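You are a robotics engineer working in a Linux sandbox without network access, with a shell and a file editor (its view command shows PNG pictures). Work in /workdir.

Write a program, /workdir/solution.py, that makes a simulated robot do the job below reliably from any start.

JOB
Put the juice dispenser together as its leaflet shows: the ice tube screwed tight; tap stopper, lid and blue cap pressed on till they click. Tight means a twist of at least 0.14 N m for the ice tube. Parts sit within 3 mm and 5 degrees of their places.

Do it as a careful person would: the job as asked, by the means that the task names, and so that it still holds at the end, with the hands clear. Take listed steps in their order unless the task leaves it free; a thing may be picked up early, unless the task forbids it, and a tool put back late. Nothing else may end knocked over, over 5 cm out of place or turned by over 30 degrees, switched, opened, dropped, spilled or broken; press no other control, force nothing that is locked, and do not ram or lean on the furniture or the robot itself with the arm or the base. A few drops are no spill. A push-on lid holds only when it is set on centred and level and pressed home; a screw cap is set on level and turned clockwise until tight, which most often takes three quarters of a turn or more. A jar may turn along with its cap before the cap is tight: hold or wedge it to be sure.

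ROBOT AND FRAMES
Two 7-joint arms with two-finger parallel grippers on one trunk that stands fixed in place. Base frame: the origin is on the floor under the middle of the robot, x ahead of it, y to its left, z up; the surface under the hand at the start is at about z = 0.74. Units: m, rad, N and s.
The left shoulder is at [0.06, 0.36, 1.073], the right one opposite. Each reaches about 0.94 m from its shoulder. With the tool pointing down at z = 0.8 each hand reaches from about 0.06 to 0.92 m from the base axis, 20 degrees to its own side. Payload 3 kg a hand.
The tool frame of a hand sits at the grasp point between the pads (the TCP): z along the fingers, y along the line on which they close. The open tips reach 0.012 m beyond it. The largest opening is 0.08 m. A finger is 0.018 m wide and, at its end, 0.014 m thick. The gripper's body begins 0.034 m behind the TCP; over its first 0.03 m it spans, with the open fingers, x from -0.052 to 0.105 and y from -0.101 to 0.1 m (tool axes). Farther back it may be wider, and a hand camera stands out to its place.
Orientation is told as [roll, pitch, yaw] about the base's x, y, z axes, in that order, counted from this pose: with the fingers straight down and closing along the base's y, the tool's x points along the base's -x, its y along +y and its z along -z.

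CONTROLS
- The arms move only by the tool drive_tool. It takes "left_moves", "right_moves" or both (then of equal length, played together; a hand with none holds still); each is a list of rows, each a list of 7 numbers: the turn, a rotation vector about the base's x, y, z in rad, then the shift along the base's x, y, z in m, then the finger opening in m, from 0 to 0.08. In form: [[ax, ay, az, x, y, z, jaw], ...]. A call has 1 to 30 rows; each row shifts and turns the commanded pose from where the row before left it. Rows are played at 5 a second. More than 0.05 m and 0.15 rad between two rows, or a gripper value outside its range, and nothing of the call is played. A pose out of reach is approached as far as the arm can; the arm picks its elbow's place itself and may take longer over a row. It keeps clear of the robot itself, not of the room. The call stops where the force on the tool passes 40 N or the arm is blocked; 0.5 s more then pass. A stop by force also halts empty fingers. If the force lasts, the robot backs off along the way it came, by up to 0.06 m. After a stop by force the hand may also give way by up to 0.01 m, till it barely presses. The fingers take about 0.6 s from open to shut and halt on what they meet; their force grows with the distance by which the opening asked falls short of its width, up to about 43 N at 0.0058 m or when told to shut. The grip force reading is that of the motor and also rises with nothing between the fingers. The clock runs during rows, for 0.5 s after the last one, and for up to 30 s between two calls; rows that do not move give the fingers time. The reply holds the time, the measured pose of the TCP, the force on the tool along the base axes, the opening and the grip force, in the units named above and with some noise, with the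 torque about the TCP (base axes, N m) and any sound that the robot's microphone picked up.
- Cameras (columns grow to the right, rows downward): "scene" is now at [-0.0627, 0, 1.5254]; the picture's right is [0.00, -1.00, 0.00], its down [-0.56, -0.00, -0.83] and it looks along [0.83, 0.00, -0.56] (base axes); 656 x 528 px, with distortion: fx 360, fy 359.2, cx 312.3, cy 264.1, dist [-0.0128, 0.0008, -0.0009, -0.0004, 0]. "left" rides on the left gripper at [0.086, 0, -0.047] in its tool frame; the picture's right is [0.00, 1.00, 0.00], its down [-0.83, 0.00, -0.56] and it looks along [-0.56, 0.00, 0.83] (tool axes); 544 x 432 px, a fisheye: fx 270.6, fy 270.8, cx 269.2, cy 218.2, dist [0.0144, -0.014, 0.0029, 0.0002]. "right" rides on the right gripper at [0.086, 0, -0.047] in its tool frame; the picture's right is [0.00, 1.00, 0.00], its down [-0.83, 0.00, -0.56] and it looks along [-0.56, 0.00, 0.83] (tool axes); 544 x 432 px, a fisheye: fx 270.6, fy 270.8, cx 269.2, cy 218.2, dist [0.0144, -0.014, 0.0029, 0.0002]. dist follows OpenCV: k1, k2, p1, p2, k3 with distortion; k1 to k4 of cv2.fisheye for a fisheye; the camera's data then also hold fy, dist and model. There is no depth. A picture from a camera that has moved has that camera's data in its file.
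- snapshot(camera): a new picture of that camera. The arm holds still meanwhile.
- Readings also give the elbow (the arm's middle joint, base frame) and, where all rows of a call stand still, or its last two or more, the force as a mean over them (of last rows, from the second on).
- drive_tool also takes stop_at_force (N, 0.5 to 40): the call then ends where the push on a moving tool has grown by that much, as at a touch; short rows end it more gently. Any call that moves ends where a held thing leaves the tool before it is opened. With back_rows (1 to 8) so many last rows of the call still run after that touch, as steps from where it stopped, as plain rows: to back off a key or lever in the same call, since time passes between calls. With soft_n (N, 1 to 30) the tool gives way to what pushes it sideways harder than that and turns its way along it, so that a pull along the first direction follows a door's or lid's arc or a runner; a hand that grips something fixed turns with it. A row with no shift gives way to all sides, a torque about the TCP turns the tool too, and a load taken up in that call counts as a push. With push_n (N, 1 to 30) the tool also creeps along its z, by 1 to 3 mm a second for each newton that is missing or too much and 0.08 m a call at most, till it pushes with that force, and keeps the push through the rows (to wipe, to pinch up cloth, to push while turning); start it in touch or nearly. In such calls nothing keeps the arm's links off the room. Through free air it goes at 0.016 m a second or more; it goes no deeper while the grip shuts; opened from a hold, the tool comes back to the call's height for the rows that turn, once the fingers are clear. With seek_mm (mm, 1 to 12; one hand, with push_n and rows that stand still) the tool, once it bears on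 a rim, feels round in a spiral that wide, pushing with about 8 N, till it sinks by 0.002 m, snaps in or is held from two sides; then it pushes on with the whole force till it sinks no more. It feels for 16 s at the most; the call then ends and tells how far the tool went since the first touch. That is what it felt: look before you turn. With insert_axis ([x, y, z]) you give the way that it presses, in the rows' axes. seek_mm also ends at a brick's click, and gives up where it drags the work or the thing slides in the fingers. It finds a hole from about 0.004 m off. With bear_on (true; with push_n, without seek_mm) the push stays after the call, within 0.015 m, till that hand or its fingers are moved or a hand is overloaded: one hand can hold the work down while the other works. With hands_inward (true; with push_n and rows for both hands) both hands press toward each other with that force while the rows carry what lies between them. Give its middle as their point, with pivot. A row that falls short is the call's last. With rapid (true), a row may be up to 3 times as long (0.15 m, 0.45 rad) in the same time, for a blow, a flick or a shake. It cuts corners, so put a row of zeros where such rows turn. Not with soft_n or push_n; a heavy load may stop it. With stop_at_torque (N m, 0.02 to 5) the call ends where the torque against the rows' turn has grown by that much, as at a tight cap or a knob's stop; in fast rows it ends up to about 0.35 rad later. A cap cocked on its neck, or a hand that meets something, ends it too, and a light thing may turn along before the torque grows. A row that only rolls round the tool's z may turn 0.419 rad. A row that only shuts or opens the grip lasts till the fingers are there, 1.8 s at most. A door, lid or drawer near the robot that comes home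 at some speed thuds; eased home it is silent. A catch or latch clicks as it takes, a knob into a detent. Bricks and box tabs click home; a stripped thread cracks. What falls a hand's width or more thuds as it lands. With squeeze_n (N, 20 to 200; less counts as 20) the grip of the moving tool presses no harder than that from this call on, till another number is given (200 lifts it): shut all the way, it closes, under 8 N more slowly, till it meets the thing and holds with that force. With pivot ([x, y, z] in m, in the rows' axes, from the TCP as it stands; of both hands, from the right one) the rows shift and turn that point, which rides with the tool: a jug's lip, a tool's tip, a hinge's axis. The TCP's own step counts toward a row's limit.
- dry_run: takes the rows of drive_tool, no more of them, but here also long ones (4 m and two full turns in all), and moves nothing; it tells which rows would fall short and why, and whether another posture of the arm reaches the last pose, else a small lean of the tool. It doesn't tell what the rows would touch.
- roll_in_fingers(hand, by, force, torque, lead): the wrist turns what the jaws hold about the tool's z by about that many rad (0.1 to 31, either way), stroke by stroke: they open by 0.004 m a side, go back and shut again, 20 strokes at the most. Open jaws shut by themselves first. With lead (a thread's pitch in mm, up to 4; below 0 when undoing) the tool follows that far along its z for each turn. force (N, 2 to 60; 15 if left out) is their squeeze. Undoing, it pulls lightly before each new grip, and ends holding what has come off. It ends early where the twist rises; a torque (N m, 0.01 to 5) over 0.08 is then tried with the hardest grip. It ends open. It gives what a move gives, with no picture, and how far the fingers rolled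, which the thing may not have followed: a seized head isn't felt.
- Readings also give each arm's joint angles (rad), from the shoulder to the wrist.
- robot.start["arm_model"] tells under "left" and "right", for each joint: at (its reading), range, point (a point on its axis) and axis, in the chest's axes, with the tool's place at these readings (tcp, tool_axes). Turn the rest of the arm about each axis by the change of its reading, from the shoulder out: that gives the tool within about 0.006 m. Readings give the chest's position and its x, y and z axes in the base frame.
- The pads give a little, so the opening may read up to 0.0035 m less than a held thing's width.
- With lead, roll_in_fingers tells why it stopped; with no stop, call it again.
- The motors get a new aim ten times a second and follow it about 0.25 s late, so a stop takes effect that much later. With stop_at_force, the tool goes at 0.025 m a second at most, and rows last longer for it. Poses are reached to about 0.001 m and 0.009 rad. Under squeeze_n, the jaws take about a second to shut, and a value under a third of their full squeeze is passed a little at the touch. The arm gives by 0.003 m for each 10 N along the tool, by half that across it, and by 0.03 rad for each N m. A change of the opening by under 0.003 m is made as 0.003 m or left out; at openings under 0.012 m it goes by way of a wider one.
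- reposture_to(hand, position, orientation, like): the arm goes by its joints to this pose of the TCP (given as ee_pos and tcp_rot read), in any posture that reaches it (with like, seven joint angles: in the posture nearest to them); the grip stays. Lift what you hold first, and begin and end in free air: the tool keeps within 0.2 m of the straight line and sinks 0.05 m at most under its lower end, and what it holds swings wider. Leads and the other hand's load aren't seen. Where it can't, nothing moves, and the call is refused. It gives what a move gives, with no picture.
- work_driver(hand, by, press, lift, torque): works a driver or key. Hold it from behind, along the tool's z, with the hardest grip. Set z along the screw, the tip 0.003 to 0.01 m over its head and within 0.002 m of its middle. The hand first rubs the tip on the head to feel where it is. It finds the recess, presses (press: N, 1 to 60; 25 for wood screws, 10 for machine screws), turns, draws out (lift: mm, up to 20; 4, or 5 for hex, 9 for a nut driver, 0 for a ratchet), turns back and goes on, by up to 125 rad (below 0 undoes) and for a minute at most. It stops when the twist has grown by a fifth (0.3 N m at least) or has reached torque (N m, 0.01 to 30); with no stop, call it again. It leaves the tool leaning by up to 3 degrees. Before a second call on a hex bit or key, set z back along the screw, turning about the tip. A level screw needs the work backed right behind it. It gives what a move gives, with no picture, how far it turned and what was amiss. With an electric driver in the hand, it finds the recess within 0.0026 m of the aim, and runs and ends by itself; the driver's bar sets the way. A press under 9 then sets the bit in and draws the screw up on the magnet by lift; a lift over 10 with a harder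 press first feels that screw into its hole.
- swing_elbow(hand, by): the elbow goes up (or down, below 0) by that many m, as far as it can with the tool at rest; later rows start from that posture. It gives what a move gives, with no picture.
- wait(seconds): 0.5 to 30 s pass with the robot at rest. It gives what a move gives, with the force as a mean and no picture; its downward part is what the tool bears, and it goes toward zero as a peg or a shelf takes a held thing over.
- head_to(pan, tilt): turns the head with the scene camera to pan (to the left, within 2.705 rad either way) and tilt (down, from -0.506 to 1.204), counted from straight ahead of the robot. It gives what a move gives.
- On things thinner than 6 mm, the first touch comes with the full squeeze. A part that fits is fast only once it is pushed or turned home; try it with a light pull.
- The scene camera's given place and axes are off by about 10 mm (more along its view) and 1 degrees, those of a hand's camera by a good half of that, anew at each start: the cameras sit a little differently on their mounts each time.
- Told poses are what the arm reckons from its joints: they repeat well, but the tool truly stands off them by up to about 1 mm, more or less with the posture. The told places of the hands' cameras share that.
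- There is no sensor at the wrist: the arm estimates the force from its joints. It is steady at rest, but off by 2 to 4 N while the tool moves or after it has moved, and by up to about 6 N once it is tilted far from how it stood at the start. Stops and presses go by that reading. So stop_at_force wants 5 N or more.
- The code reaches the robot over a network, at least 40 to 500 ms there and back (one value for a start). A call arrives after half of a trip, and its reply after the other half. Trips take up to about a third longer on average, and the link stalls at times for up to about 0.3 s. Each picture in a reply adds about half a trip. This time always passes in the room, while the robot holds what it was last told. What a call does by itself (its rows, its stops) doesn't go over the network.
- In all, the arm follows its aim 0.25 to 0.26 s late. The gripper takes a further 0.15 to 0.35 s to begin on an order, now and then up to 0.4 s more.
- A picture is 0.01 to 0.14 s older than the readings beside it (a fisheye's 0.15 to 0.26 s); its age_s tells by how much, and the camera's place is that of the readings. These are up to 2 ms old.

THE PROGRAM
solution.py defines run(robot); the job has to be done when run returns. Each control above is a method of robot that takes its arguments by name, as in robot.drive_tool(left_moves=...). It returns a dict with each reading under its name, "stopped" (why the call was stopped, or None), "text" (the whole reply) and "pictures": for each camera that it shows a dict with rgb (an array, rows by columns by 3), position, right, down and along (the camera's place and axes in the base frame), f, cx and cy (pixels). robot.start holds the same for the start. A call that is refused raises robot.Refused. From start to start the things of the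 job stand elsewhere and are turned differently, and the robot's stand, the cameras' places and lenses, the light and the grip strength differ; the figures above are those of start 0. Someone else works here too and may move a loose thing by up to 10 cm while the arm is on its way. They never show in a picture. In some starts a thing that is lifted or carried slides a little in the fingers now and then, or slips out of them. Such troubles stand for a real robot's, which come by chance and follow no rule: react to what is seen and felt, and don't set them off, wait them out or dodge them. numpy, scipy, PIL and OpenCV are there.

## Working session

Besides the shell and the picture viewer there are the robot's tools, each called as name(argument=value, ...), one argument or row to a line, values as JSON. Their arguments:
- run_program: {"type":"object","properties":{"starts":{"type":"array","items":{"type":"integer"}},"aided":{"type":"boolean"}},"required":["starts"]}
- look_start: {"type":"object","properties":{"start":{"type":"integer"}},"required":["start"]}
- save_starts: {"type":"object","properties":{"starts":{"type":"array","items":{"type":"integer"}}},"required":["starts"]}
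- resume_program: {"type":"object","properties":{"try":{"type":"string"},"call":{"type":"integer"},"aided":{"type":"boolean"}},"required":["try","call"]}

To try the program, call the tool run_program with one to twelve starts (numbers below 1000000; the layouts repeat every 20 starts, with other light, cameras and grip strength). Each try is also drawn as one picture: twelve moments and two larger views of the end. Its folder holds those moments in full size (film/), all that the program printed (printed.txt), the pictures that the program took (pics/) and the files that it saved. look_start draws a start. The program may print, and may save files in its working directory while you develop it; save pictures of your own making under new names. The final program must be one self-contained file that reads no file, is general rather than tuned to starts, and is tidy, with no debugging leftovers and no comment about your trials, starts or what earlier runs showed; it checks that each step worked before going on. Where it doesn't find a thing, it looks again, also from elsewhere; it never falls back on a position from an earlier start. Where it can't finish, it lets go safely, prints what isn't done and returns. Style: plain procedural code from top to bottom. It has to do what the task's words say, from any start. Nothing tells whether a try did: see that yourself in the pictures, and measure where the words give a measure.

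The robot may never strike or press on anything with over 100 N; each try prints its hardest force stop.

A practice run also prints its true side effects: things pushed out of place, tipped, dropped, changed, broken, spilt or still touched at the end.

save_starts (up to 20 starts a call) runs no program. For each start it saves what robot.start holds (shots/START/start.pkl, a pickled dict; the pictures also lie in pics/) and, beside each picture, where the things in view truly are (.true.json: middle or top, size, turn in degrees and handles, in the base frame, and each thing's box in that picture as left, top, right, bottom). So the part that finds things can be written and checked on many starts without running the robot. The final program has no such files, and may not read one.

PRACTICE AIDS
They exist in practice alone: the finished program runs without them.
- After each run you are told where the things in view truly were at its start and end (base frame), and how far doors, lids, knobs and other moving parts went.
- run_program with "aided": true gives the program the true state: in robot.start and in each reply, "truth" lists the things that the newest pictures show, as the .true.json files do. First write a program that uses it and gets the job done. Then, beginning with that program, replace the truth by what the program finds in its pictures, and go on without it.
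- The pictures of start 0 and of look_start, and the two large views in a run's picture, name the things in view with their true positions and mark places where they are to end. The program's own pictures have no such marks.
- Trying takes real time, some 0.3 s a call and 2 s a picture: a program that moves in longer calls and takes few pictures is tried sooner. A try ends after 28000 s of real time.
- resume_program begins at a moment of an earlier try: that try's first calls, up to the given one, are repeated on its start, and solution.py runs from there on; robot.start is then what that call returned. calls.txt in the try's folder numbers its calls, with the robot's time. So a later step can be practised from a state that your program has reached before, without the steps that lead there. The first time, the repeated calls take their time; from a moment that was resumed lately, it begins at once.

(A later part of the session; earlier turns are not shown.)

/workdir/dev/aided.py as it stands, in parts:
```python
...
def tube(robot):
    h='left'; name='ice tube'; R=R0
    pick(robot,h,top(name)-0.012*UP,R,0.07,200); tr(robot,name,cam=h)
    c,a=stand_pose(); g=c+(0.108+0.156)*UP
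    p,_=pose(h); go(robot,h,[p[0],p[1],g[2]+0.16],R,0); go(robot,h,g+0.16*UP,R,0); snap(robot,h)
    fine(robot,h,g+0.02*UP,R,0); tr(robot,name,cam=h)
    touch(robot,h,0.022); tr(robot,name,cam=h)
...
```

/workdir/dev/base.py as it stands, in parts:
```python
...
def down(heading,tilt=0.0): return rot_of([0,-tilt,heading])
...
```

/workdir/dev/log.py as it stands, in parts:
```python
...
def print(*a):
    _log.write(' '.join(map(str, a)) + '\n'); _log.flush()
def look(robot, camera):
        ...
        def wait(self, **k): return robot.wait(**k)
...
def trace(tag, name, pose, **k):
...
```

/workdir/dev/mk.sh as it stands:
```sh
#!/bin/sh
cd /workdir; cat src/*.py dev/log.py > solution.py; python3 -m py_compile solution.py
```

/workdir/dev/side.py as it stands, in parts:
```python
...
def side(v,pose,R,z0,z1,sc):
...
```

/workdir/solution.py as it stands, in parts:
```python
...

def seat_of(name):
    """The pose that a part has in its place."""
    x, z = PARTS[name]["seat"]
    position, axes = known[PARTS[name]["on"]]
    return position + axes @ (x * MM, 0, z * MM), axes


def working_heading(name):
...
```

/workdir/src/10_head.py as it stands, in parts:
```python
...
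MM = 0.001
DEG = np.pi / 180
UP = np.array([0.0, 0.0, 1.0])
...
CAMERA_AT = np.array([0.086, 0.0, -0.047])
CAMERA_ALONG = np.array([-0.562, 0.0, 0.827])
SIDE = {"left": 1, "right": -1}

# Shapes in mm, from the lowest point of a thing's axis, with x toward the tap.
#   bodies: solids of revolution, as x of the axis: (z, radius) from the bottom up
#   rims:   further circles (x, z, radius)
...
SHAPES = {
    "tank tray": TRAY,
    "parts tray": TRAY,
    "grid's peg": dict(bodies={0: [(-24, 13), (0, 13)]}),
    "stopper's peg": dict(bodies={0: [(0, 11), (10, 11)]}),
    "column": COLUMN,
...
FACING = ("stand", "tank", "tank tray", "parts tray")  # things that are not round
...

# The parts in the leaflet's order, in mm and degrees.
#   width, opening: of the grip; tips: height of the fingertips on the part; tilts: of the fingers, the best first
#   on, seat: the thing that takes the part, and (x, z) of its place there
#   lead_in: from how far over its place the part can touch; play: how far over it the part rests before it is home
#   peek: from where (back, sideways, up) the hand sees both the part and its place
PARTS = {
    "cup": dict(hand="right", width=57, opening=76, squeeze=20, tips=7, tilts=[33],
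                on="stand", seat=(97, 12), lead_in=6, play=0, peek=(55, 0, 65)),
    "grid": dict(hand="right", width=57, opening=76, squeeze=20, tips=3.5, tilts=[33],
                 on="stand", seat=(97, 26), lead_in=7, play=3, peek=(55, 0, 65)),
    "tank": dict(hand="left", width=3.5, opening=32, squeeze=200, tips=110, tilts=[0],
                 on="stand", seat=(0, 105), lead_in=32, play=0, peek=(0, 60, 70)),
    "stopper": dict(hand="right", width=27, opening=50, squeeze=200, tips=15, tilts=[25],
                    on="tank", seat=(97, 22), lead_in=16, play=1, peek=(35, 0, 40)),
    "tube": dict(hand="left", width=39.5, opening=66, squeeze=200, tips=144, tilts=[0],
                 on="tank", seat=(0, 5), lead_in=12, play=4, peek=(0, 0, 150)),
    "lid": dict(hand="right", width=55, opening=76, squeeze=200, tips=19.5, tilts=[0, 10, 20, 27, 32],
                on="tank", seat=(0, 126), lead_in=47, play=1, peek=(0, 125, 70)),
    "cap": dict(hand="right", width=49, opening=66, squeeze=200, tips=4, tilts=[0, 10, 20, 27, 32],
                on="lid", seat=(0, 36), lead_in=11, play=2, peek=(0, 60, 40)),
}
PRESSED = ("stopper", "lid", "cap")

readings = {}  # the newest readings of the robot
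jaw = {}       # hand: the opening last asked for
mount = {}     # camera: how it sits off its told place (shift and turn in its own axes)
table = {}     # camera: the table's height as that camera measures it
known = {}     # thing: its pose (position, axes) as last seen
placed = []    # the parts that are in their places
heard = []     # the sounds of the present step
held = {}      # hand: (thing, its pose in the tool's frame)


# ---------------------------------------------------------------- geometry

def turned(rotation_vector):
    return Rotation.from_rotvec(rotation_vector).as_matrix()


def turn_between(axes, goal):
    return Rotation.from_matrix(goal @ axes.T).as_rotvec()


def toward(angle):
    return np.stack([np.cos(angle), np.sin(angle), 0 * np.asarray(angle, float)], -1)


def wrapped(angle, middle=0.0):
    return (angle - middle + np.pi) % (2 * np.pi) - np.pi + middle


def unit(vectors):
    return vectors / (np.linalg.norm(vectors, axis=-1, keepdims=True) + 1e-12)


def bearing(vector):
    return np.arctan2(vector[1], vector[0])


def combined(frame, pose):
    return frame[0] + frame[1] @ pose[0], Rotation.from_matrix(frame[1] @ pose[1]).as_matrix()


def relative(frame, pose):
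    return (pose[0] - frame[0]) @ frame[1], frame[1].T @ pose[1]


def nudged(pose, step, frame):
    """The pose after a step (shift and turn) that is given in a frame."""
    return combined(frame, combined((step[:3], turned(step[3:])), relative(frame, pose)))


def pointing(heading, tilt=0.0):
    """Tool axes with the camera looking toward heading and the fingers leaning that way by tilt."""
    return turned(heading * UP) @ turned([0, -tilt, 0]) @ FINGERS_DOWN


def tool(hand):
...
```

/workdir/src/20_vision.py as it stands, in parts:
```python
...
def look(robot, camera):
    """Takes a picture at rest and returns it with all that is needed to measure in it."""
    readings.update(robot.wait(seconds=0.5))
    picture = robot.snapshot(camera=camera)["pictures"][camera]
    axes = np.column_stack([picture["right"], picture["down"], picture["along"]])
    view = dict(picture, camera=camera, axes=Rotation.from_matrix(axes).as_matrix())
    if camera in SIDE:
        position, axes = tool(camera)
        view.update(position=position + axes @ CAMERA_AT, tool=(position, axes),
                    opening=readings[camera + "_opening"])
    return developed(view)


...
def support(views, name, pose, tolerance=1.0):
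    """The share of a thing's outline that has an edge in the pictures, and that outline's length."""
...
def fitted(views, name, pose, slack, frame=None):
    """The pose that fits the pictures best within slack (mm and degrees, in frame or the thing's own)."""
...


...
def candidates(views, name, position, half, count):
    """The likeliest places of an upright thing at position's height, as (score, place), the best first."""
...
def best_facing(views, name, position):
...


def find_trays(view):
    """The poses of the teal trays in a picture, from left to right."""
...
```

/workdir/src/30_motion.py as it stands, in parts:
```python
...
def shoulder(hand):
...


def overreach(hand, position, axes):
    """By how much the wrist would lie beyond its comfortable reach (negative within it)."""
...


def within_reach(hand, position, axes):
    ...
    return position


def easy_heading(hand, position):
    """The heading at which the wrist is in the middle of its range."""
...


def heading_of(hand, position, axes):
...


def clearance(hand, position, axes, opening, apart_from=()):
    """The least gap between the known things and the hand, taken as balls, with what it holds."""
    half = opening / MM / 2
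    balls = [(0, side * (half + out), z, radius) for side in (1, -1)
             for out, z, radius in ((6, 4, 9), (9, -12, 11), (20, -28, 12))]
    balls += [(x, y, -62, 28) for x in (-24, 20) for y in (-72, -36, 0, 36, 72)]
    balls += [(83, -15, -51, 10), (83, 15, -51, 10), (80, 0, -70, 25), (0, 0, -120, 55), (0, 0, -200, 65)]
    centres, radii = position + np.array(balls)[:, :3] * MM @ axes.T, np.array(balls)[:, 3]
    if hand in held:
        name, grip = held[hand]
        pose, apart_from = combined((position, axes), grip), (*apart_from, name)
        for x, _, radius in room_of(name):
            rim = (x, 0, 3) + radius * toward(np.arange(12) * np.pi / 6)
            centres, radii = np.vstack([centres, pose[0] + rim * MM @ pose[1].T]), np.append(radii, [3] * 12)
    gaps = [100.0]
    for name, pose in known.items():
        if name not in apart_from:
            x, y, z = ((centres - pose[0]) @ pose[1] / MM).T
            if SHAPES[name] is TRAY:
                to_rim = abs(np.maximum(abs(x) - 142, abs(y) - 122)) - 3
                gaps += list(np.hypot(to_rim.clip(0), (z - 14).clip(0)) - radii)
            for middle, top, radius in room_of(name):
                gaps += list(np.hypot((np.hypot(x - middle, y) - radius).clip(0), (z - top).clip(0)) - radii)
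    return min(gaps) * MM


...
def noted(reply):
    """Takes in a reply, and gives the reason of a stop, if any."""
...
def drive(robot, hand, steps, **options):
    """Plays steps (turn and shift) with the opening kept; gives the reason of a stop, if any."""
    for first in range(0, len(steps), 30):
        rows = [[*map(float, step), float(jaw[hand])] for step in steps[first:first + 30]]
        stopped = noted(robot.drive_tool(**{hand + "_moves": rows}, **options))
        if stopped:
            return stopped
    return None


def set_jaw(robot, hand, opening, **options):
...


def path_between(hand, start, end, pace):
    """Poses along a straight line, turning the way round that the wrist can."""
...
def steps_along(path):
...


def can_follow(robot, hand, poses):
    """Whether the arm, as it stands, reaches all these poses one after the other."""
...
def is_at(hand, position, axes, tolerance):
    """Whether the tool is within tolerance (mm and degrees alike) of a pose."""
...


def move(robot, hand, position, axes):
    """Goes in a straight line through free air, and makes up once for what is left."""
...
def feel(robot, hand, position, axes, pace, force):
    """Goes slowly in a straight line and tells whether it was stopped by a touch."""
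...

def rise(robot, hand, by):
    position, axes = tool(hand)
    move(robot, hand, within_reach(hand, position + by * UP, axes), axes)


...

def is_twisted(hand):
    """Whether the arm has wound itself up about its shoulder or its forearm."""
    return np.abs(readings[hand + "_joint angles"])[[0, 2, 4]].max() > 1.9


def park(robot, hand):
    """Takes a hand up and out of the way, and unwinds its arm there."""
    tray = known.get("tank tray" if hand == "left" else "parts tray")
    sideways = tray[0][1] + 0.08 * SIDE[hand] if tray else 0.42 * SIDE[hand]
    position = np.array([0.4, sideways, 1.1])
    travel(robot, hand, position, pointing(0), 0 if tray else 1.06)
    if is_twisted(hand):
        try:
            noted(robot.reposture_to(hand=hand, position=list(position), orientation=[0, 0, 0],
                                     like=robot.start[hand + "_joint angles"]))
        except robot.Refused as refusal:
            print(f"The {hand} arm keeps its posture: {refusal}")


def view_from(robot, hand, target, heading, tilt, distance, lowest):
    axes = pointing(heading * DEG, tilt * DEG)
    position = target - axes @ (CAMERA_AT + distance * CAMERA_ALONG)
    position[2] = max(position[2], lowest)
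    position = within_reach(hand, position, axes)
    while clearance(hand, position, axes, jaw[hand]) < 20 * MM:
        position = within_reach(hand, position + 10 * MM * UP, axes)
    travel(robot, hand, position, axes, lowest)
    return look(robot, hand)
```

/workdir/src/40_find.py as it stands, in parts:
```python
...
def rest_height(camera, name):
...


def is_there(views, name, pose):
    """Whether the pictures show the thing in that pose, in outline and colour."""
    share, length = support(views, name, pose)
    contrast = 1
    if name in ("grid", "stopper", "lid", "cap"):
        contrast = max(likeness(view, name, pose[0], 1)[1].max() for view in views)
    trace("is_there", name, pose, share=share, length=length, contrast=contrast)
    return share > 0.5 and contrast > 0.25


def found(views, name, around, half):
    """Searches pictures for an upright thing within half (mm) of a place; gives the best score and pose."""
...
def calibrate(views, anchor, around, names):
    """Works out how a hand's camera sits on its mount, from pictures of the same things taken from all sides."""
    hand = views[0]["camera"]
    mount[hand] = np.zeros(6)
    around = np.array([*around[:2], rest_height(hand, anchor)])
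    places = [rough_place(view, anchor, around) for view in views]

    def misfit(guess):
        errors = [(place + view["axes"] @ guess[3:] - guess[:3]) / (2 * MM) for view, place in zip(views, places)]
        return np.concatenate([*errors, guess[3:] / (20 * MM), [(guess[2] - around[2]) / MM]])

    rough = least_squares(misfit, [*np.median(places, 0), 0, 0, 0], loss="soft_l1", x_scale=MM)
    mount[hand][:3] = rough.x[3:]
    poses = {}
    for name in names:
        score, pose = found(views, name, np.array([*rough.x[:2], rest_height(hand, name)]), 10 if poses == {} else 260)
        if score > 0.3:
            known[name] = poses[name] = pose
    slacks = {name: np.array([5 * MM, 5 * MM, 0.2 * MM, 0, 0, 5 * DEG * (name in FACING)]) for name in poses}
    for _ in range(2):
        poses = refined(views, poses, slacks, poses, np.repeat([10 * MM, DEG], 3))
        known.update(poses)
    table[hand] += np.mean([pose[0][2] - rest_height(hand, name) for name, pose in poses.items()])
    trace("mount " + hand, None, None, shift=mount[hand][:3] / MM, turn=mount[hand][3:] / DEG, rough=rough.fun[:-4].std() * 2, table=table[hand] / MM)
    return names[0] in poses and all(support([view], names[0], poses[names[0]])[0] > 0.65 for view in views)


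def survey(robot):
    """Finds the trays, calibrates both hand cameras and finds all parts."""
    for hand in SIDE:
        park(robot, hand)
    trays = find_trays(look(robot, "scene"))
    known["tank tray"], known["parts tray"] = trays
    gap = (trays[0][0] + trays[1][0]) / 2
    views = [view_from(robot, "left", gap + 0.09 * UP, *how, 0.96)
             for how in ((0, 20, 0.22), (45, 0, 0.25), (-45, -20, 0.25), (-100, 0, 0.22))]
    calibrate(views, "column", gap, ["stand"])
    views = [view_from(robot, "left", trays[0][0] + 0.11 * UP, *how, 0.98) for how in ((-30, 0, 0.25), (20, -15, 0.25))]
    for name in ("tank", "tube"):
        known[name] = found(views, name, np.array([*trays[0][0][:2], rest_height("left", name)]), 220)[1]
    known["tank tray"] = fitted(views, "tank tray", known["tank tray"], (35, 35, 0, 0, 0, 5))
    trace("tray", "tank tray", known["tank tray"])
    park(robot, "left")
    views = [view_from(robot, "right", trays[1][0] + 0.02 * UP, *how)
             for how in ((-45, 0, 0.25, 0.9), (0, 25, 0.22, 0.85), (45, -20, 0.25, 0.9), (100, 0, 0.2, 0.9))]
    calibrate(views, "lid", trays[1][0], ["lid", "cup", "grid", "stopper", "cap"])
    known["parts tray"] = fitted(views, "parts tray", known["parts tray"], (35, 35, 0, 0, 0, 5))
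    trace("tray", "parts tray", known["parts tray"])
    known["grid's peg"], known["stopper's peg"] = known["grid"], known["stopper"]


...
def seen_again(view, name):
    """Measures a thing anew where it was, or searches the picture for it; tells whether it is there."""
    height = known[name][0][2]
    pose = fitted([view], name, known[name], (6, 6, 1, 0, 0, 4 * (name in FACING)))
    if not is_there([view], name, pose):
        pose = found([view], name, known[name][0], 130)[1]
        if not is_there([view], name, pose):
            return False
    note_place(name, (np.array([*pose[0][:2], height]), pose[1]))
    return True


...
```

```bash
cd /workdir; python3 - <<'EOF'
p='src/10_head.py'; s=open(p).read()
a=s.index('# The parts in the leaflet'); b=s.index('# ---------------------------------------------------------------- geometry')
s=s[:a]+'''# The parts in the leaflet's order, in mm and degrees.
#   width, opening: of the grip; tips, tilts: height of the fingertips on the part and their lean, the best first
#   on, seat: the thing that takes the part, and (x, z) of its place there
#   lead_in: from how far over its place the part can touch; play: how far over it the part rests before it is home
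#   peek: from where (back, sideways, up) the hand sees both the part and its place
PARTS = {
    "cup": dict(hand="right", width=57, opening=72, squeeze=20, tips=[7, 12], tilts=[33],
                on="stand", seat=(97, 12), lead_in=6, play=0, peek=(55, 0, 65)),
    "grid": dict(hand="right", width=57, opening=72, squeeze=20, tips=[3.5], tilts=[33],
                 on="stand", seat=(97, 26), lead_in=7, play=2, peek=(55, 0, 65)),
    "tank": dict(hand="left", width=3.5, opening=32, squeeze=200, tips=[110], tilts=[0],
                 on="stand", seat=(0, 105), lead_in=32, play=0, peek=(0, 60, 70)),
    "stopper": dict(hand="right", width=27, opening=46, squeeze=200, tips=[15], tilts=[25],
                    on="tank", seat=(97, 22), lead_in=16, play=1.5, peek=(35, 0, 40)),
    "tube": dict(hand="left", width=39.5, opening=62, squeeze=200, tips=[144], tilts=[0],
                 on="tank", seat=(0, 5), lead_in=12, play=4, peek=(0, 0, 150)),
    "lid": dict(hand="right", width=55, opening=72, squeeze=200, tips=[19.5], tilts=[0, 10, 20, 27, 32],
                on="tank", seat=(0, 126), lead_in=47, play=1.5, peek=(0, 125, 70)),
    "cap": dict(hand="right", width=49, opening=64, squeeze=200, tips=[4, 11], tilts=[0, 10, 20, 27, 32],
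                on="lid", seat=(0, 36), lead_in=11, play=1.5, peek=(0, 60, 40)),
}
PRESSED = ("stopper", "lid", "cap")
TIGHT = 0.35  # N m asked of the wrist, well over the 0.14 that the ice tube needs

readings = {}    # the newest readings of the robot
jaw = {}         # hand: the opening last asked for
parked = set()   # the hands that are out of the way
mount = {}       # camera: how it sits off its told place (shift and turn in its own axes)
table = {}       # camera: the table's height as that camera measures it
known = {}       # thing: its pose (position, axes) as last seen
held = {}        # hand: (part, its pose in the tool's frame)
taken_from = {}  # part: the tool's pose as it gripped it
placed = []      # the parts that are in their places
heard = []       # the sounds of the present step


'''+s[b:]
s=s.replace('''SIDE = {"left": 1, "right": -1}
''','''SIDE = {"left": 1, "right": -1}
OTHER = {"left": "right", "right": "left"}
OWN_TRAY = {"left": "tank tray", "right": "parts tray"}
''')
open(p,'w').write(s)

p='src/20_vision.py'; s=open(p).read()
s=s.replace("    readings.update(robot.wait(seconds=0.5))\n","    noted(robot.wait(seconds=0.5))\n")
open(p,'w').write(s)

p='src/30_motion.py'; s=open(p).read()
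s=s.replace('''def clearance(hand, position, axes, opening, apart_from=()):
    """The least gap between the known things and the hand, taken as balls, with what it holds."""''','''def clearance(hand, position, axes, opening, apart_from=()):
    """The least gap between the known things and the hand, taken as balls, with what it holds.

    The room behind the trays, where the leaflet leans, counts as taken.
    """''')
s=s.replace("    if hand in held:\n        name, grip = held[hand]\n        pose, apart_from = combined((position, axes), grip), (*apart_from, name)","    if hand in held and held[hand][0] not in apart_from:\n        name, grip = held[hand]\n        pose, apart_from = combined((position, axes), grip), (*apart_from, name)")
s=s.replace('''                gaps += list(np.hypot(to_rim.clip(0), (z - 14).clip(0)) - radii)
''','''                gaps += list(np.hypot(to_rim.clip(0), (z - 14).clip(0)) - radii)
                gaps += list(0.85 * (175 - x + 0.6 * z) - radii)
''')
s=s.replace('''    """Plays steps (turn and shift) with the opening kept; gives the reason of a stop, if any."""
''','''    """Plays steps (turn and shift) with the opening kept; gives the reason of a stop, if any."""
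    parked.discard(hand)
''')
a=s.index('def rise('); b=s.index('def is_twisted')
s=s[:a]+'''def raised(hand, pose, height):
    """The pose taken up to at least a height, and inward as far as the arm needs for that."""
    position, axes = pose
    if position[2] > height - 3 * MM:
        return pose
    return within_reach(hand, np.array([*position[:2], height]), axes), axes


def rise(robot, hand, by):
    move(robot, hand, *raised(hand, tool(hand), tool(hand)[0][2] + by))


def route(hand, start, goal, lowest=0.0):
    """The corners of a way that rises till it is clear, goes across and comes down."""
    for height in np.arange(max(lowest, min(start[0][2], goal[0][2], 1.2)), 1.25, 0.015):
        corners = [raised(hand, pose, height) for pose in (start, goal)]
        if all(clearance(hand, *pose, jaw[hand]) > 12 * MM for pose in path_between(hand, *corners, 0.02)):
            break
    return [*corners, goal]


def travel(robot, hand, position, axes, lowest=0.0):
    for corner in route(hand, tool(hand), (position, axes), lowest):
        if not is_at(hand, *corner, 2):
            move(robot, hand, *corner)


'''+s[b:]
s=s.replace('''    tray = known.get("tank tray" if hand == "left" else "parts tray")
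    sideways = tray[0][1] + 0.08 * SIDE[hand] if tray else 0.42 * SIDE[hand]
    position = np.array([0.4, sideways, 1.1])
''','''    if hand in parked:
        return
    tray = known.get(OWN_TRAY[hand])
    outward = max(tray[0][1] * SIDE[hand] + 0.08, 0.38) if tray else 0.42
    position = np.array([0.4, outward * SIDE[hand], 1.1])
''')
s=s.replace('''            print(f"The {hand} arm keeps its posture: {refusal}")
''','''            print(f"The {hand} arm keeps its posture: {refusal}")
    parked.add(hand)
''')
a=s.index('def view_from')
s=s[:a]+'''def view_from(robot, hand, target, heading, tilt, distance, lowest):
    """Takes a picture of a target from about that distance, with the hand turned (degrees) as given."""
    axes = pointing(heading * DEG, tilt * DEG)
    position = target - axes @ (CAMERA_AT + distance * CAMERA_ALONG)
    position = within_reach(hand, np.array([*position[:2], max(position[2], lowest)]), axes)
    while clearance(hand, position, axes, jaw[hand]) < 20 * MM and position[2] < 1.24:
        position = within_reach(hand, position + 10 * MM * UP, axes)
    park(robot, OTHER[hand])
    travel(robot, hand, position, axes, lowest)
    return look(robot, hand)
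'''
open(p,'w').write(s)

p='src/40_find.py'; s=open(p).read()
a=s.index('def survey')
s=s[:a]+'''def middle_of_trays():
    return (known["tank tray"][0] + known["parts tray"][0]) / 2


def survey_trays(robot):
    """Finds both trays with the head's camera, with the arms out of its sight."""
    for hand in SIDE:
        park(robot, hand)
    for pan, tilt in ((0, 0.6), (0.3, 0.75), (-0.3, 0.75), (0.5, 0.6), (0, 0.9)):
        noted(robot.head_to(pan=pan, tilt=tilt))
        trays = find_trays(look(robot, "scene"))
        if len(trays) == 2:
            known["tank tray"], known["parts tray"] = trays
            return
    raise RuntimeError("the two trays are nowhere to be seen")


def survey_left(robot, swing):
    """Calibrates the left camera on the stand, and finds the tank and the tube."""
    middle, tray = middle_of_trays(), known["tank tray"][0]
    views = [view_from(robot, "left", middle + 0.09 * UP, heading + swing, tilt, distance, 0.96)
             for heading, tilt, distance in ((0, 20, 0.22), (45, 0, 0.25), (-45, -20, 0.25), (-100, 0, 0.22))]
    if not calibrate(views, "column", middle, ["stand"]):
        raise RuntimeError("the left camera's pictures of the stand do not agree")
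    views = [view_from(robot, "left", tray + 0.11 * UP, heading + swing, tilt, 0.25, 0.98)
             for heading, tilt in ((-30, 0), (20, -15))]
    known["tank tray"] = fitted(views, "tank tray", known["tank tray"], (35, 35, 0, 0, 0, 5))
    for name in ("tank", "tube"):
        known[name] = found(views, name, np.array([*tray[:2], rest_height("left", name)]), 220)[1]
    for name in ("tank", "tube"):
        if not is_there(views, name, known[name]):
            search(robot, "left", name)


def survey_right(robot, swing):
    """Calibrates the right camera on the small parts, and finds these."""
    tray, names = known["parts tray"][0], ["lid", "cup", "grid", "stopper", "cap"]
    views = [view_from(robot, "right", tray + 0.02 * UP, heading + swing, *rest) for heading, *rest
             in ((-45, 0, 0.25, 0.9), (0, 25, 0.22, 0.85), (45, -20, 0.25, 0.9), (100, 0, 0.2, 0.9))]
    if not calibrate(views, "lid", tray, names):
        raise RuntimeError("the right camera's pictures of the lid do not agree")
    known["parts tray"] = fitted(views, "parts tray", known["parts tray"], (35, 35, 0, 0, 0, 5))
    for name in names:
        if name not in known or not is_there(views, name, known[name]):
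            search(robot, "right", name)
    known["grid's peg"], known["stopper's peg"] = known["grid"], known["stopper"]


def note_place(name, pose):
    """Keeps a thing's new place at the height that it had; all that is built together with it has moved along."""
    built, old = ["stand", *placed], known[name]
    pose = np.array([*pose[0][:2], old[0][2]]), pose[1]
    for other in built if name in built else [name]:
        known[other] = combined(pose, relative(old, known[other]))


def seen_again(view, name):
    """Measures a thing anew where it was, or else around there; tells whether it is in the picture."""
    pose = fitted([view], name, known[name], (6, 6, 1, 0, 0, 4 * (name in FACING)))
    if not is_there([view], name, pose):
        pose = found([view], name, known[name][0], 130)[1]
        if not is_there([view], name, pose) or support([view], name, pose)[0] < 0.62:
            return False
    note_place(name, pose)
    return True


def resting_pose(views, name, spot):
    """The likeliest pose of a loose part near a spot: on the table, a tray or another thing, maybe leaning."""
    floor, turn = table[views[0]["camera"]], 6 * (name in FACING)
    spots = [spot for level in (2, 14, 28)
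             for spot in candidates(views, name, np.array([*spot[:2], floor + level * MM]), 200, 2)]
    starts = [best_facing(views, name, position) if turn else (position, np.eye(3))
              for _, position in sorted(spots, key=lambda spot: -spot[0])[:4]]
    if PARTS[name]["on"] in known:
        starts.append(seat_of(name))
    results = []
    for start in starts:
        upright = fitted(views, name, start, (7, 7, 8, 0, 0, turn))
        leaning = fitted(views, name, fitted(views, name, start, (10, 10, 10, 20, 20, turn)), (3, 3, 3, 6, 6, turn))
        results += [(support(views, name, upright)[0] + 0.05, upright), (support(views, name, leaning)[0], leaning)]
    return max(results, key=lambda result: result[0])[1]


def search(robot, hand, name):
    """Looks for a thing from above, from two sides: around where it was, then over the rest of that hand's side."""
    tray, built = known[OWN_TRAY[hand]][0], name in ("stand", *placed)
    last = known[name][0] if name in known else tray
    lowest = 1.05 if "tank" in placed else 0.98
    for spot, swing in ((last, 0), (last, 45), (middle_of_trays(), 0), (tray, 0), (tray, -45)):
        target = np.array([*spot[:2], (last[2] if built else table[hand]) + SHAPES[name]["mark"][0] * MM / 2])
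        views = [view_from(robot, hand, target, (heading + swing) * SIDE[hand], tilt, 0.26, lowest)
                 for heading, tilt in ((10, -15), (-60, -5))]
        if built:
            pose = found(views, name, np.array([*spot[:2], last[2]]), 200)[1]
        else:
            pose = resting_pose(views, name, spot)
        if is_there(views, name, pose) and support(views, name, pose)[0] > 0.6:
            return note_place(name, pose) if built else known.update({name: pose})
    raise RuntimeError(f"the {name} is nowhere to be seen standing upright")


def measure_grip(view):
    """Measures how the part lies in the fingers; it counts as slid only where that fits clearly better."""
    hand = view["camera"]
    name = held[hand][0]
    kept = fitted([view], name, known[name], (0.5, 1, 0.5, 0.3, 1, 0.3), view["tool"])
    slid = fitted([view], name, known[name], (8, 1, 10, 1, 10, 1), view["tool"])
    shares = [support([view], name, pose)[0] for pose in (kept, slid)]
    pose = slid if shares[1] > shares[0] + 0.12 else kept
    trace("grip", name, pose, shares=np.array(shares) * 100, shift=(relative(view["tool"], pose)[0] - held[hand][1][0]) / MM, turn=turn_between(held[hand][1][1], relative(view["tool"], pose)[1]) / DEG)
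    known[name], held[hand] = pose, (name, relative(view["tool"], pose))
'''
s=s.replace('''def is_there(''','''def seat_of(name):
    """The pose that a part has in its place."""
    x, z = PARTS[name]["seat"]
    return combined(known[PARTS[name]["on"]], (np.array([x, 0, z]) * MM, np.eye(3)))


def is_there(''')
s=s.replace('''    table[hand] += np.mean([pose[0][2] - rest_height(hand, name) for name, pose in poses.items()])
''','''    if names[0] not in poses or any(support([view], names[0], poses[names[0]])[0] < 0.65 for view in views):
        return False
    table[hand] += np.mean([pose[0][2] - rest_height(hand, name) for name, pose in poses.items()])
''').replace('''    return names[0] in poses and all(support([view], names[0], poses[names[0]])[0] > 0.65 for view in views)
''','''    return True
''')
open(p,'w').write(s)
EOF
cat > src/50_job.py <<'EOF'

# ---------------------------------------------------------------- the steps of the job

def swing_stand(robot, middle, goal, turn):
    """Lifts the gripped stand a little, shifts its middle to the goal, turns it there and sets it down."""
    hand = "left"
    start, stand = tool(hand), known["stand"]
    lifted = [(start[0] + share * 12 * MM * UP, start[1]) for share in (0, 0.33, 0.67, 1, 1)]
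    shifted = [(lifted[-1][0] + share * (goal - middle), start[1]) for share in np.linspace(0, 1, 9)]
    swung = [nudged(shifted[-1], np.array([0, 0, 0, 0, 0, angle]), (goal, np.eye(3)))
             for angle in np.linspace(0, turn, 2 + int(abs(turn) / 0.09))]
    lowered = [(swung[-1][0] - share * 10 * MM * UP, swung[-1][1]) for share in (0.33, 0.67, 1)]
    drive(robot, hand, steps_along(lifted + shifted + swung + lowered))
    position, axes = combined(tool(hand), relative(start, stand))
    note_place("stand", (position, turned(bearing(axes[:, 0]) * UP)))


def turn_stand(robot):
    """Sets the stand between the trays with its tap side toward the robot, where both hands can work at it."""
    hand, wanted = "left", -160 * DEG
    for _ in range(6):
        position, axes = known["stand"]
        facing, middle, gap = bearing(axes[:, 0]), position + 35 * MM * axes[:, 0], middle_of_trays()
        goal = np.array([np.clip(middle[0], gap[0] - 0.055, max(0.62, gap[0] - 0.055)), gap[1], middle[2]])
        turn = wrapped(wanted - facing)
        if abs(turn + 5 * DEG) < 20 * DEG and np.linalg.norm(goal - middle) < 0.05:
            return
        easy = easy_heading(hand, middle)
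        heading = min(facing + np.pi * np.arange(-3, 4), key=lambda angle: abs(angle + turn / 2 - easy))
        fork = np.array([67, 0, 130]) * MM, pointing(heading - facing)
        planned = combined(known["stand"], fork)
        park(robot, "right")
        jaw[hand] = 0.05
        travel(robot, hand, planned[0] + 0.09 * UP, planned[1])
        if not seen_again(look(robot, hand), "stand"):
            search(robot, hand, "stand")
        grasp = combined(known["stand"], fork)
        if not is_at(hand, grasp[0] + 0.09 * UP, grasp[1], 6):
            continue
        move(robot, hand, grasp[0] + 0.03 * UP, grasp[1])
        if not feel(robot, hand, *grasp, 5 * MM, 8):
            set_jaw(robot, hand, 0, squeeze_n=200)
        if abs(readings[hand + "_opening"] - 29 * MM) < 3 * MM:
            swing_stand(robot, middle, goal, turn)
        set_jaw(robot, hand, 0.05)
        rise(robot, hand, 0.06)
        if not seen_again(view_from(robot, hand, known["stand"][0] + 0.08 * UP, 0, 0, 0.25, 0.95), "stand"):
            search(robot, hand, "stand")
    raise RuntimeError("the stand could not be turned")


def grasp_at(name, pose, heading, tilt, tips):
    """The tool's pose that grips a part; the tank is taken by its wall, the others across their middle."""
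    height = (tips + 12 * np.cos(tilt) + 9 * np.sin(tilt)) * MM
    if name == "tank":
        return combined(pose, (np.array([0, -59.7 * MM, height]), pointing(np.pi) @ turned([3 * DEG, 0, 0])))
    lean = Rotation.align_vectors([pose[1][:, 2]], [UP])[0].as_matrix()
    return pose[0] + height * pose[1][:, 2], lean @ pointing(heading, tilt)


def working_heading(name):
    """The heading of the hand as it sets a part in: from the tap's side, as straight as there is room for."""
    part, seat = PARTS[name], seat_of(name)
    if not part["peek"][0]:
        return bearing(seat[0] - shoulder(part["hand"])) * (part["hand"] == "right")

    def room(heading):
        pose = grasp_at(name, seat, heading, part["tilts"][0] * DEG, part["tips"][0])
        return min(clearance(part["hand"], *pose, part["opening"] * MM, (name, "stand", *placed)), 5 * MM)

    return max(bearing(-seat[1][:, 0]) + np.array([0, -10, 10, -20, 20]) * DEG, key=room)


def best_grasp(robot, name):
    """The heading, tilt and finger height that keep the hand clear of other things and within reach."""
    part, seat = PARTS[name], seat_of(name)
    hand, over_seat = part["hand"], (seat[0] + (part["lead_in"] + 12) * MM * UP, seat[1])
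    outward, at_seat = bearing(known[name][0] - shoulder(hand)), working_heading(name)

    def stations(choice):
        position, axes = grasp_at(name, known[name], *choice)
        return (position + 0.07 * UP, axes), (position, axes), grasp_at(name, over_seat, at_seat, *choice[1:])

    def cost(choice):
        heading, tilt, tips = choice
        reach = [overreach(hand, *pose) / MM for pose in stations(choice)]
        cramped = max(-370 - min(reach), 0) / 30
        room = clearance(hand, *stations(choice)[1], part["opening"] * MM, (name, name + "'s peg")) / MM
        return (3 * max(*reach, 0) + cramped - min(room, 8) - 3 * min(room, 2)
                + abs(heading - outward / 2) + 3 * tilt + tips)

    choices = sorted(((outward + swing * DEG, tilt * DEG, tips) for swing in range(-100, 131, 10)
                      for tilt in part["tilts"] for tips in part["tips"]), key=cost)
    for choice in choices[:8]:
        above, grasp, setting = stations(choice)
        if can_follow(robot, hand, [*route(hand, tool(hand), above), grasp, *route(hand, grasp, setting)]):
            return choice
    return choices[0]


def holds(name):
    hand = PARTS[name]["hand"]
    return hand in held and abs(readings[hand + "_opening"] / MM - PARTS[name]["width"]) < 2.5


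def pick(robot, name):
    """Goes over a part, measures it from there, grips it and lifts it."""
    part = PARTS[name]
    hand = part["hand"]
    park(robot, OTHER[hand])
    if is_twisted(hand):
        park(robot, hand)
    jaw[hand] = part["opening"] * MM
    for _ in range(4):
        choice = best_grasp(robot, name)
        position, axes = grasp_at(name, known[name], *choice)
        trace("grasp", None, None, how=np.array(choice) / [DEG, DEG, 1], room=clearance(hand, position, axes, jaw[hand], (name, name + "'s peg")) / MM, reach=overreach(hand, position, axes) / MM)
        travel(robot, hand, position + 0.07 * UP, axes)
        if not seen_again(look(robot, hand), name):
            search(robot, hand, name)
        position, axes = grasp_at(name, known[name], *choice)
        if is_at(hand, position + 0.07 * UP, axes, 8):
            break
    else:
        raise RuntimeError(f"the {name} does not stay where it was seen")
    move(robot, hand, position + 0.035 * UP, axes)
    if feel(robot, hand, position, axes, 5 * MM, 8):
        raise RuntimeError(f"the hand touched something on its way to the {name}")
    taken_from[name] = tool(hand)
    set_jaw(robot, hand, 0, squeeze_n=part["squeeze"])
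    trace("shut", None, None, opening=readings[hand + "_opening"] / MM)
    held[hand] = name, relative(taken_from[name], known[name])
    if not holds(name):
        raise RuntimeError(f"the fingers did not close on the {name}")
    rise(robot, hand, max(part["lead_in"] + 10, 35) * MM)


def tool_over_seat(name, heading, height):
    """The tool's pose that holds the part upright, at height over its place."""
    offset, grip_axes = held[PARTS[name]["hand"]][1]
    position, axes = seat_of(name)
    if name == "tank":
        tool_axes = axes @ grip_axes.T
    else:
        upward = grip_axes[:, 2]
        sideways = unit(np.array([0, 1, 0]) - upward[1] * upward)
        tool_axes = turned(heading * UP) @ np.array([np.cross(sideways, upward), sideways, upward])
    return position + height * UP - tool_axes @ offset, tool_axes


def measure_seat(view, name):
    """Measures what takes a part, and tells whether it is in sight. The clear tank is centred by the stand."""
    if name != "stopper":
        return seen_again(view, PARTS[name]["on"])
    if not seen_again(view, "stand"):
        return False
    tank = seat_of("tank")[0], known["tank"][1]
    known["tank"] = tank[0], fitted([view], "tank", tank, (0, 0, 1.5, 0, 0, 4))[1]
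    return True


def line_up(robot, name):
    """Measures the held part and its place in one picture; tells whether the place is still about where it was."""
    hand, before = PARTS[name]["hand"], seat_of(name)[0]
    view = look(robot, hand)
    if not holds(name):
        raise RuntimeError(f"the {name} slipped out of the fingers")
    measure_grip(view)
    if not measure_seat(view, name):
        draw_back(robot, name)
        search(robot, hand, "stand" if name == "stopper" else PARTS[name]["on"])
        return False
    return np.linalg.norm(seat_of(name)[0] - before) < 10 * MM


def hold_tank(robot):
    """Rests the left fingers on the back of the tank's rim, so that the push on the tap cannot tip it."""
    hand = "left"
    jaw[hand] = 0.0
    rim = np.array([-60.5, 0, 150]) * MM, pointing(np.pi / 2, 25 * DEG)
    position, axes = combined(known["tank"], rim)
    travel(robot, hand, position + 0.025 * UP, axes)
    if not feel(robot, hand, position - 6 * MM * UP, axes, 2 * MM, 6) or not is_at(hand, position, axes, 4):
        raise RuntimeError("the left fingers did not come to rest on the tank's rim")


def set_in(robot, name):
    """Carries the held part over its place, lines both up and lowers it till it rests."""
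    part = PARTS[name]
    hand, (back, sideways, up) = part["hand"], np.array(part["peek"]) * MM
    for _ in range(3):
        heading = working_heading(name)
        position, axes = tool_over_seat(name, heading, up)
        ahead = heading_of(hand, position, axes)
        position = position - back * toward(ahead) + SIDE[hand] * sideways * toward(ahead + np.pi / 2)
        travel(robot, hand, within_reach(hand, position, axes), axes)
        if line_up(robot, name):
            break
    else:
        raise RuntimeError(f"the {part['on']} does not stay where it was seen")
    if name == "stopper":
        hold_tank(robot)
    hover = (part["lead_in"] + 10) * MM
    position, axes = tool_over_seat(name, heading, hover)
    if back:
        move(robot, hand, position - 0.6 * back * toward(ahead), axes)
    else:
        move(robot, hand, *raised(hand, (position, axes), tool(hand)[0][2]))
    move(robot, hand, position, axes)
    if not line_up(robot, name):
        raise RuntimeError(f"the {part['on']} has moved")
    move(robot, hand, *tool_over_seat(name, heading, hover - 7 * MM))
    touched = feel(robot, hand, *tool_over_seat(name, heading, -4 * MM), 2 * MM, 6)
    trace("lowered", None, None, touched=touched, proud=(known[name][0] - seat_of(name)[0]) / MM, heard=str(heard))
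    if not touched or not holds(name) or known[name][0][2] - seat_of(name)[0][2] > (part["play"] + 3) * MM:
        raise RuntimeError(f"the {name} did not go into its place")


def clicked():
    return any("snap" in sound or "click" in sound for sound in heard)


def press_home(robot, name):
    """Presses the part straight down, harder each time, till it clicks."""
    hand = PARTS[name]["hand"]
    if name == "stopper":
        drive(robot, "left", [np.zeros(6)] * 8, push_n=15, insert_axis=[0, 0, -1], bear_on=True)
    for force in (27, 30):
        if not clicked():
            drive(robot, hand, [np.zeros(6)] * 20, push_n=force, insert_axis=[0, 0, -1])
    if not clicked():
        drive(robot, hand, [[0, 0, 0, 0, 0, -0.5 * MM]] * 28, stop_at_force=36 - max(readings[hand + "_wrist_force"][2], 0))
    trace("pressed", None, None, proud=(known[name][0] - seat_of(name)[0]) / MM, force=np.array(readings[hand + "_wrist_force"]), heard=str(heard))
    if not clicked():
        raise RuntimeError(f"the {name} did not click")


def screw_tight(robot):
    """Turns the tube down its two turns of thread, till the twist has risen; a tube that jams early is undone."""
    grip, rolled = held.pop("left"), 0.0
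    for _ in range(2):
        reply = robot.roll_in_fingers(hand="left", by=20, force=20, torque=TIGHT, lead=2)
        stopped, rolled = noted(reply) or "", rolled + abs(reply["fingers rolled"])
        trace("rolled", None, None, rolled=rolled, stopped=stopped, heard=str(heard))
        if "torque" in stopped and rolled > 8:
            return
        if stopped:
            noted(robot.roll_in_fingers(hand="left", by=-rolled - 2, force=40, lead=-2))
            break
    set_jaw(robot, "left", 0)
    held["left"] = grip
    raise RuntimeError("the tube did not screw down tight")


def draw_back(robot, name):
    """Takes the hand up and away from a part's place, to where it sees it."""
    hand = PARTS[name]["hand"]
    position, axes = tool(hand)
    back = 0.6 * PARTS[name]["peek"][0] * MM * toward(heading_of(hand, position, axes))
    if back.any():
        move(robot, hand, position + 0.025 * UP, axes)
        move(robot, hand, position - back + 0.03 * UP, axes)
    move(robot, hand, *raised(hand, (position - back, axes), position[2] + 0.08))


def let_go(robot, name):
    hand = PARTS[name]["hand"]
    held.pop(hand, None)
    set_jaw(robot, hand, PARTS[name]["opening"] * MM)


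def in_place(robot, name):
    """Looks whether a part sits in its place."""
    view = look(robot, PARTS[name]["hand"])
    known[name] = seat_of(name)
    measure_seat(view, name)
    seat = seat_of(name)
    pose = fitted([view], name, seat, (4, 4, 3, 2, 2, 5 * (name in FACING)))
    trace("seat", None, None, off=(pose[0] - seat[0]) / MM, turn=turn_between(seat[1], pose[1]) / DEG)
    known[name] = seat[0], turned(bearing(pose[1][:, 0]) * UP)
    return is_there([view], name, pose) and np.linalg.norm(pose[0] - seat[0]) < 4 * MM


def fit_part(robot, name):
    """One try at a part: it is picked, set in, fastened and checked."""
    if not holds(name):
        if "tank" not in placed:
            turn_stand(robot)
        pick(robot, name)
    set_in(robot, name)
    if name in PRESSED:
        press_home(robot, name)
    if name == "tube":
        screw_tight(robot)
    let_go(robot, name)
    if name in (*PRESSED, "tube"):
        known[name] = seat_of(name)
        placed.append(name)
    draw_back(robot, name)
    if name not in placed:
        if not in_place(robot, name):
            raise RuntimeError(f"the {name} is not seen in its place")
        placed.append(name)


def recover(robot, name):
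    """Gets both hands clear after trouble with a part, and finds the part anew unless it is still held."""
    hand = PARTS[name]["hand"]
    noted(robot.wait(seconds=1))
    if hand in held and not holds(name) or hand not in held and jaw[hand] == 0:
        let_go(robot, name)
    draw_back(robot, name)
    if OTHER[hand] not in parked:
        set_jaw(robot, OTHER[hand], 0.05)
        rise(robot, OTHER[hand], 0.05)
        park(robot, OTHER[hand])
    if not holds(name) and name not in placed:
        search(robot, hand, name)


def put_back(robot, name):
    """Sets a part that is still held down where it was taken from."""
    hand = PARTS[name]["hand"]
    position, axes = taken_from[name]
    travel(robot, hand, position + 0.04 * UP, axes)
    feel(robot, hand, position, axes, 3 * MM, 6)
    let_go(robot, name)
    rise(robot, hand, 0.06)


def succeeds(robot, step, *arguments):
    """Does a step, and tells whether it worked."""
    try:
        step(robot, *arguments)
    except (RuntimeError, robot.Refused) as trouble:
        print("Trouble:", trouble)
        return False
    return True


def assemble(robot):
    survey_trays(robot)
    for survey in (survey_left, survey_right):
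        if not any(succeeds(robot, survey, swing) for swing in (0, 15, -15)):
            return
    for name in PARTS:
        trace("=====", name, None)
        heard.clear()
        for _ in range(6):
            if name not in placed and not succeeds(robot, fit_part, name):
                succeeds(robot, recover, name)
        if name not in placed:
            if holds(name):
                put_back(robot, name)
            return


def run(robot):
    readings.update(robot.start)
    for camera in ("scene", *SIDE):
        mount[camera], table[camera] = np.zeros(6), 0.74
    jaw.update(left=0.08, right=0.08)
    succeeds(robot, assemble)
    for hand in SIDE:
        succeeds(robot, park, hand)
    missing = [name for name in PARTS if name not in placed]
    print("Not done: " + ", ".join(missing) + "." if missing else "The dispenser is put together.")
EOF
sed -i 's/"=====\*"/"====="/' dev/log.py; sh dev/mk.sh; python3 -m pyflakes solution.py 2>/dev/null | head
```

```text
(no output)
```

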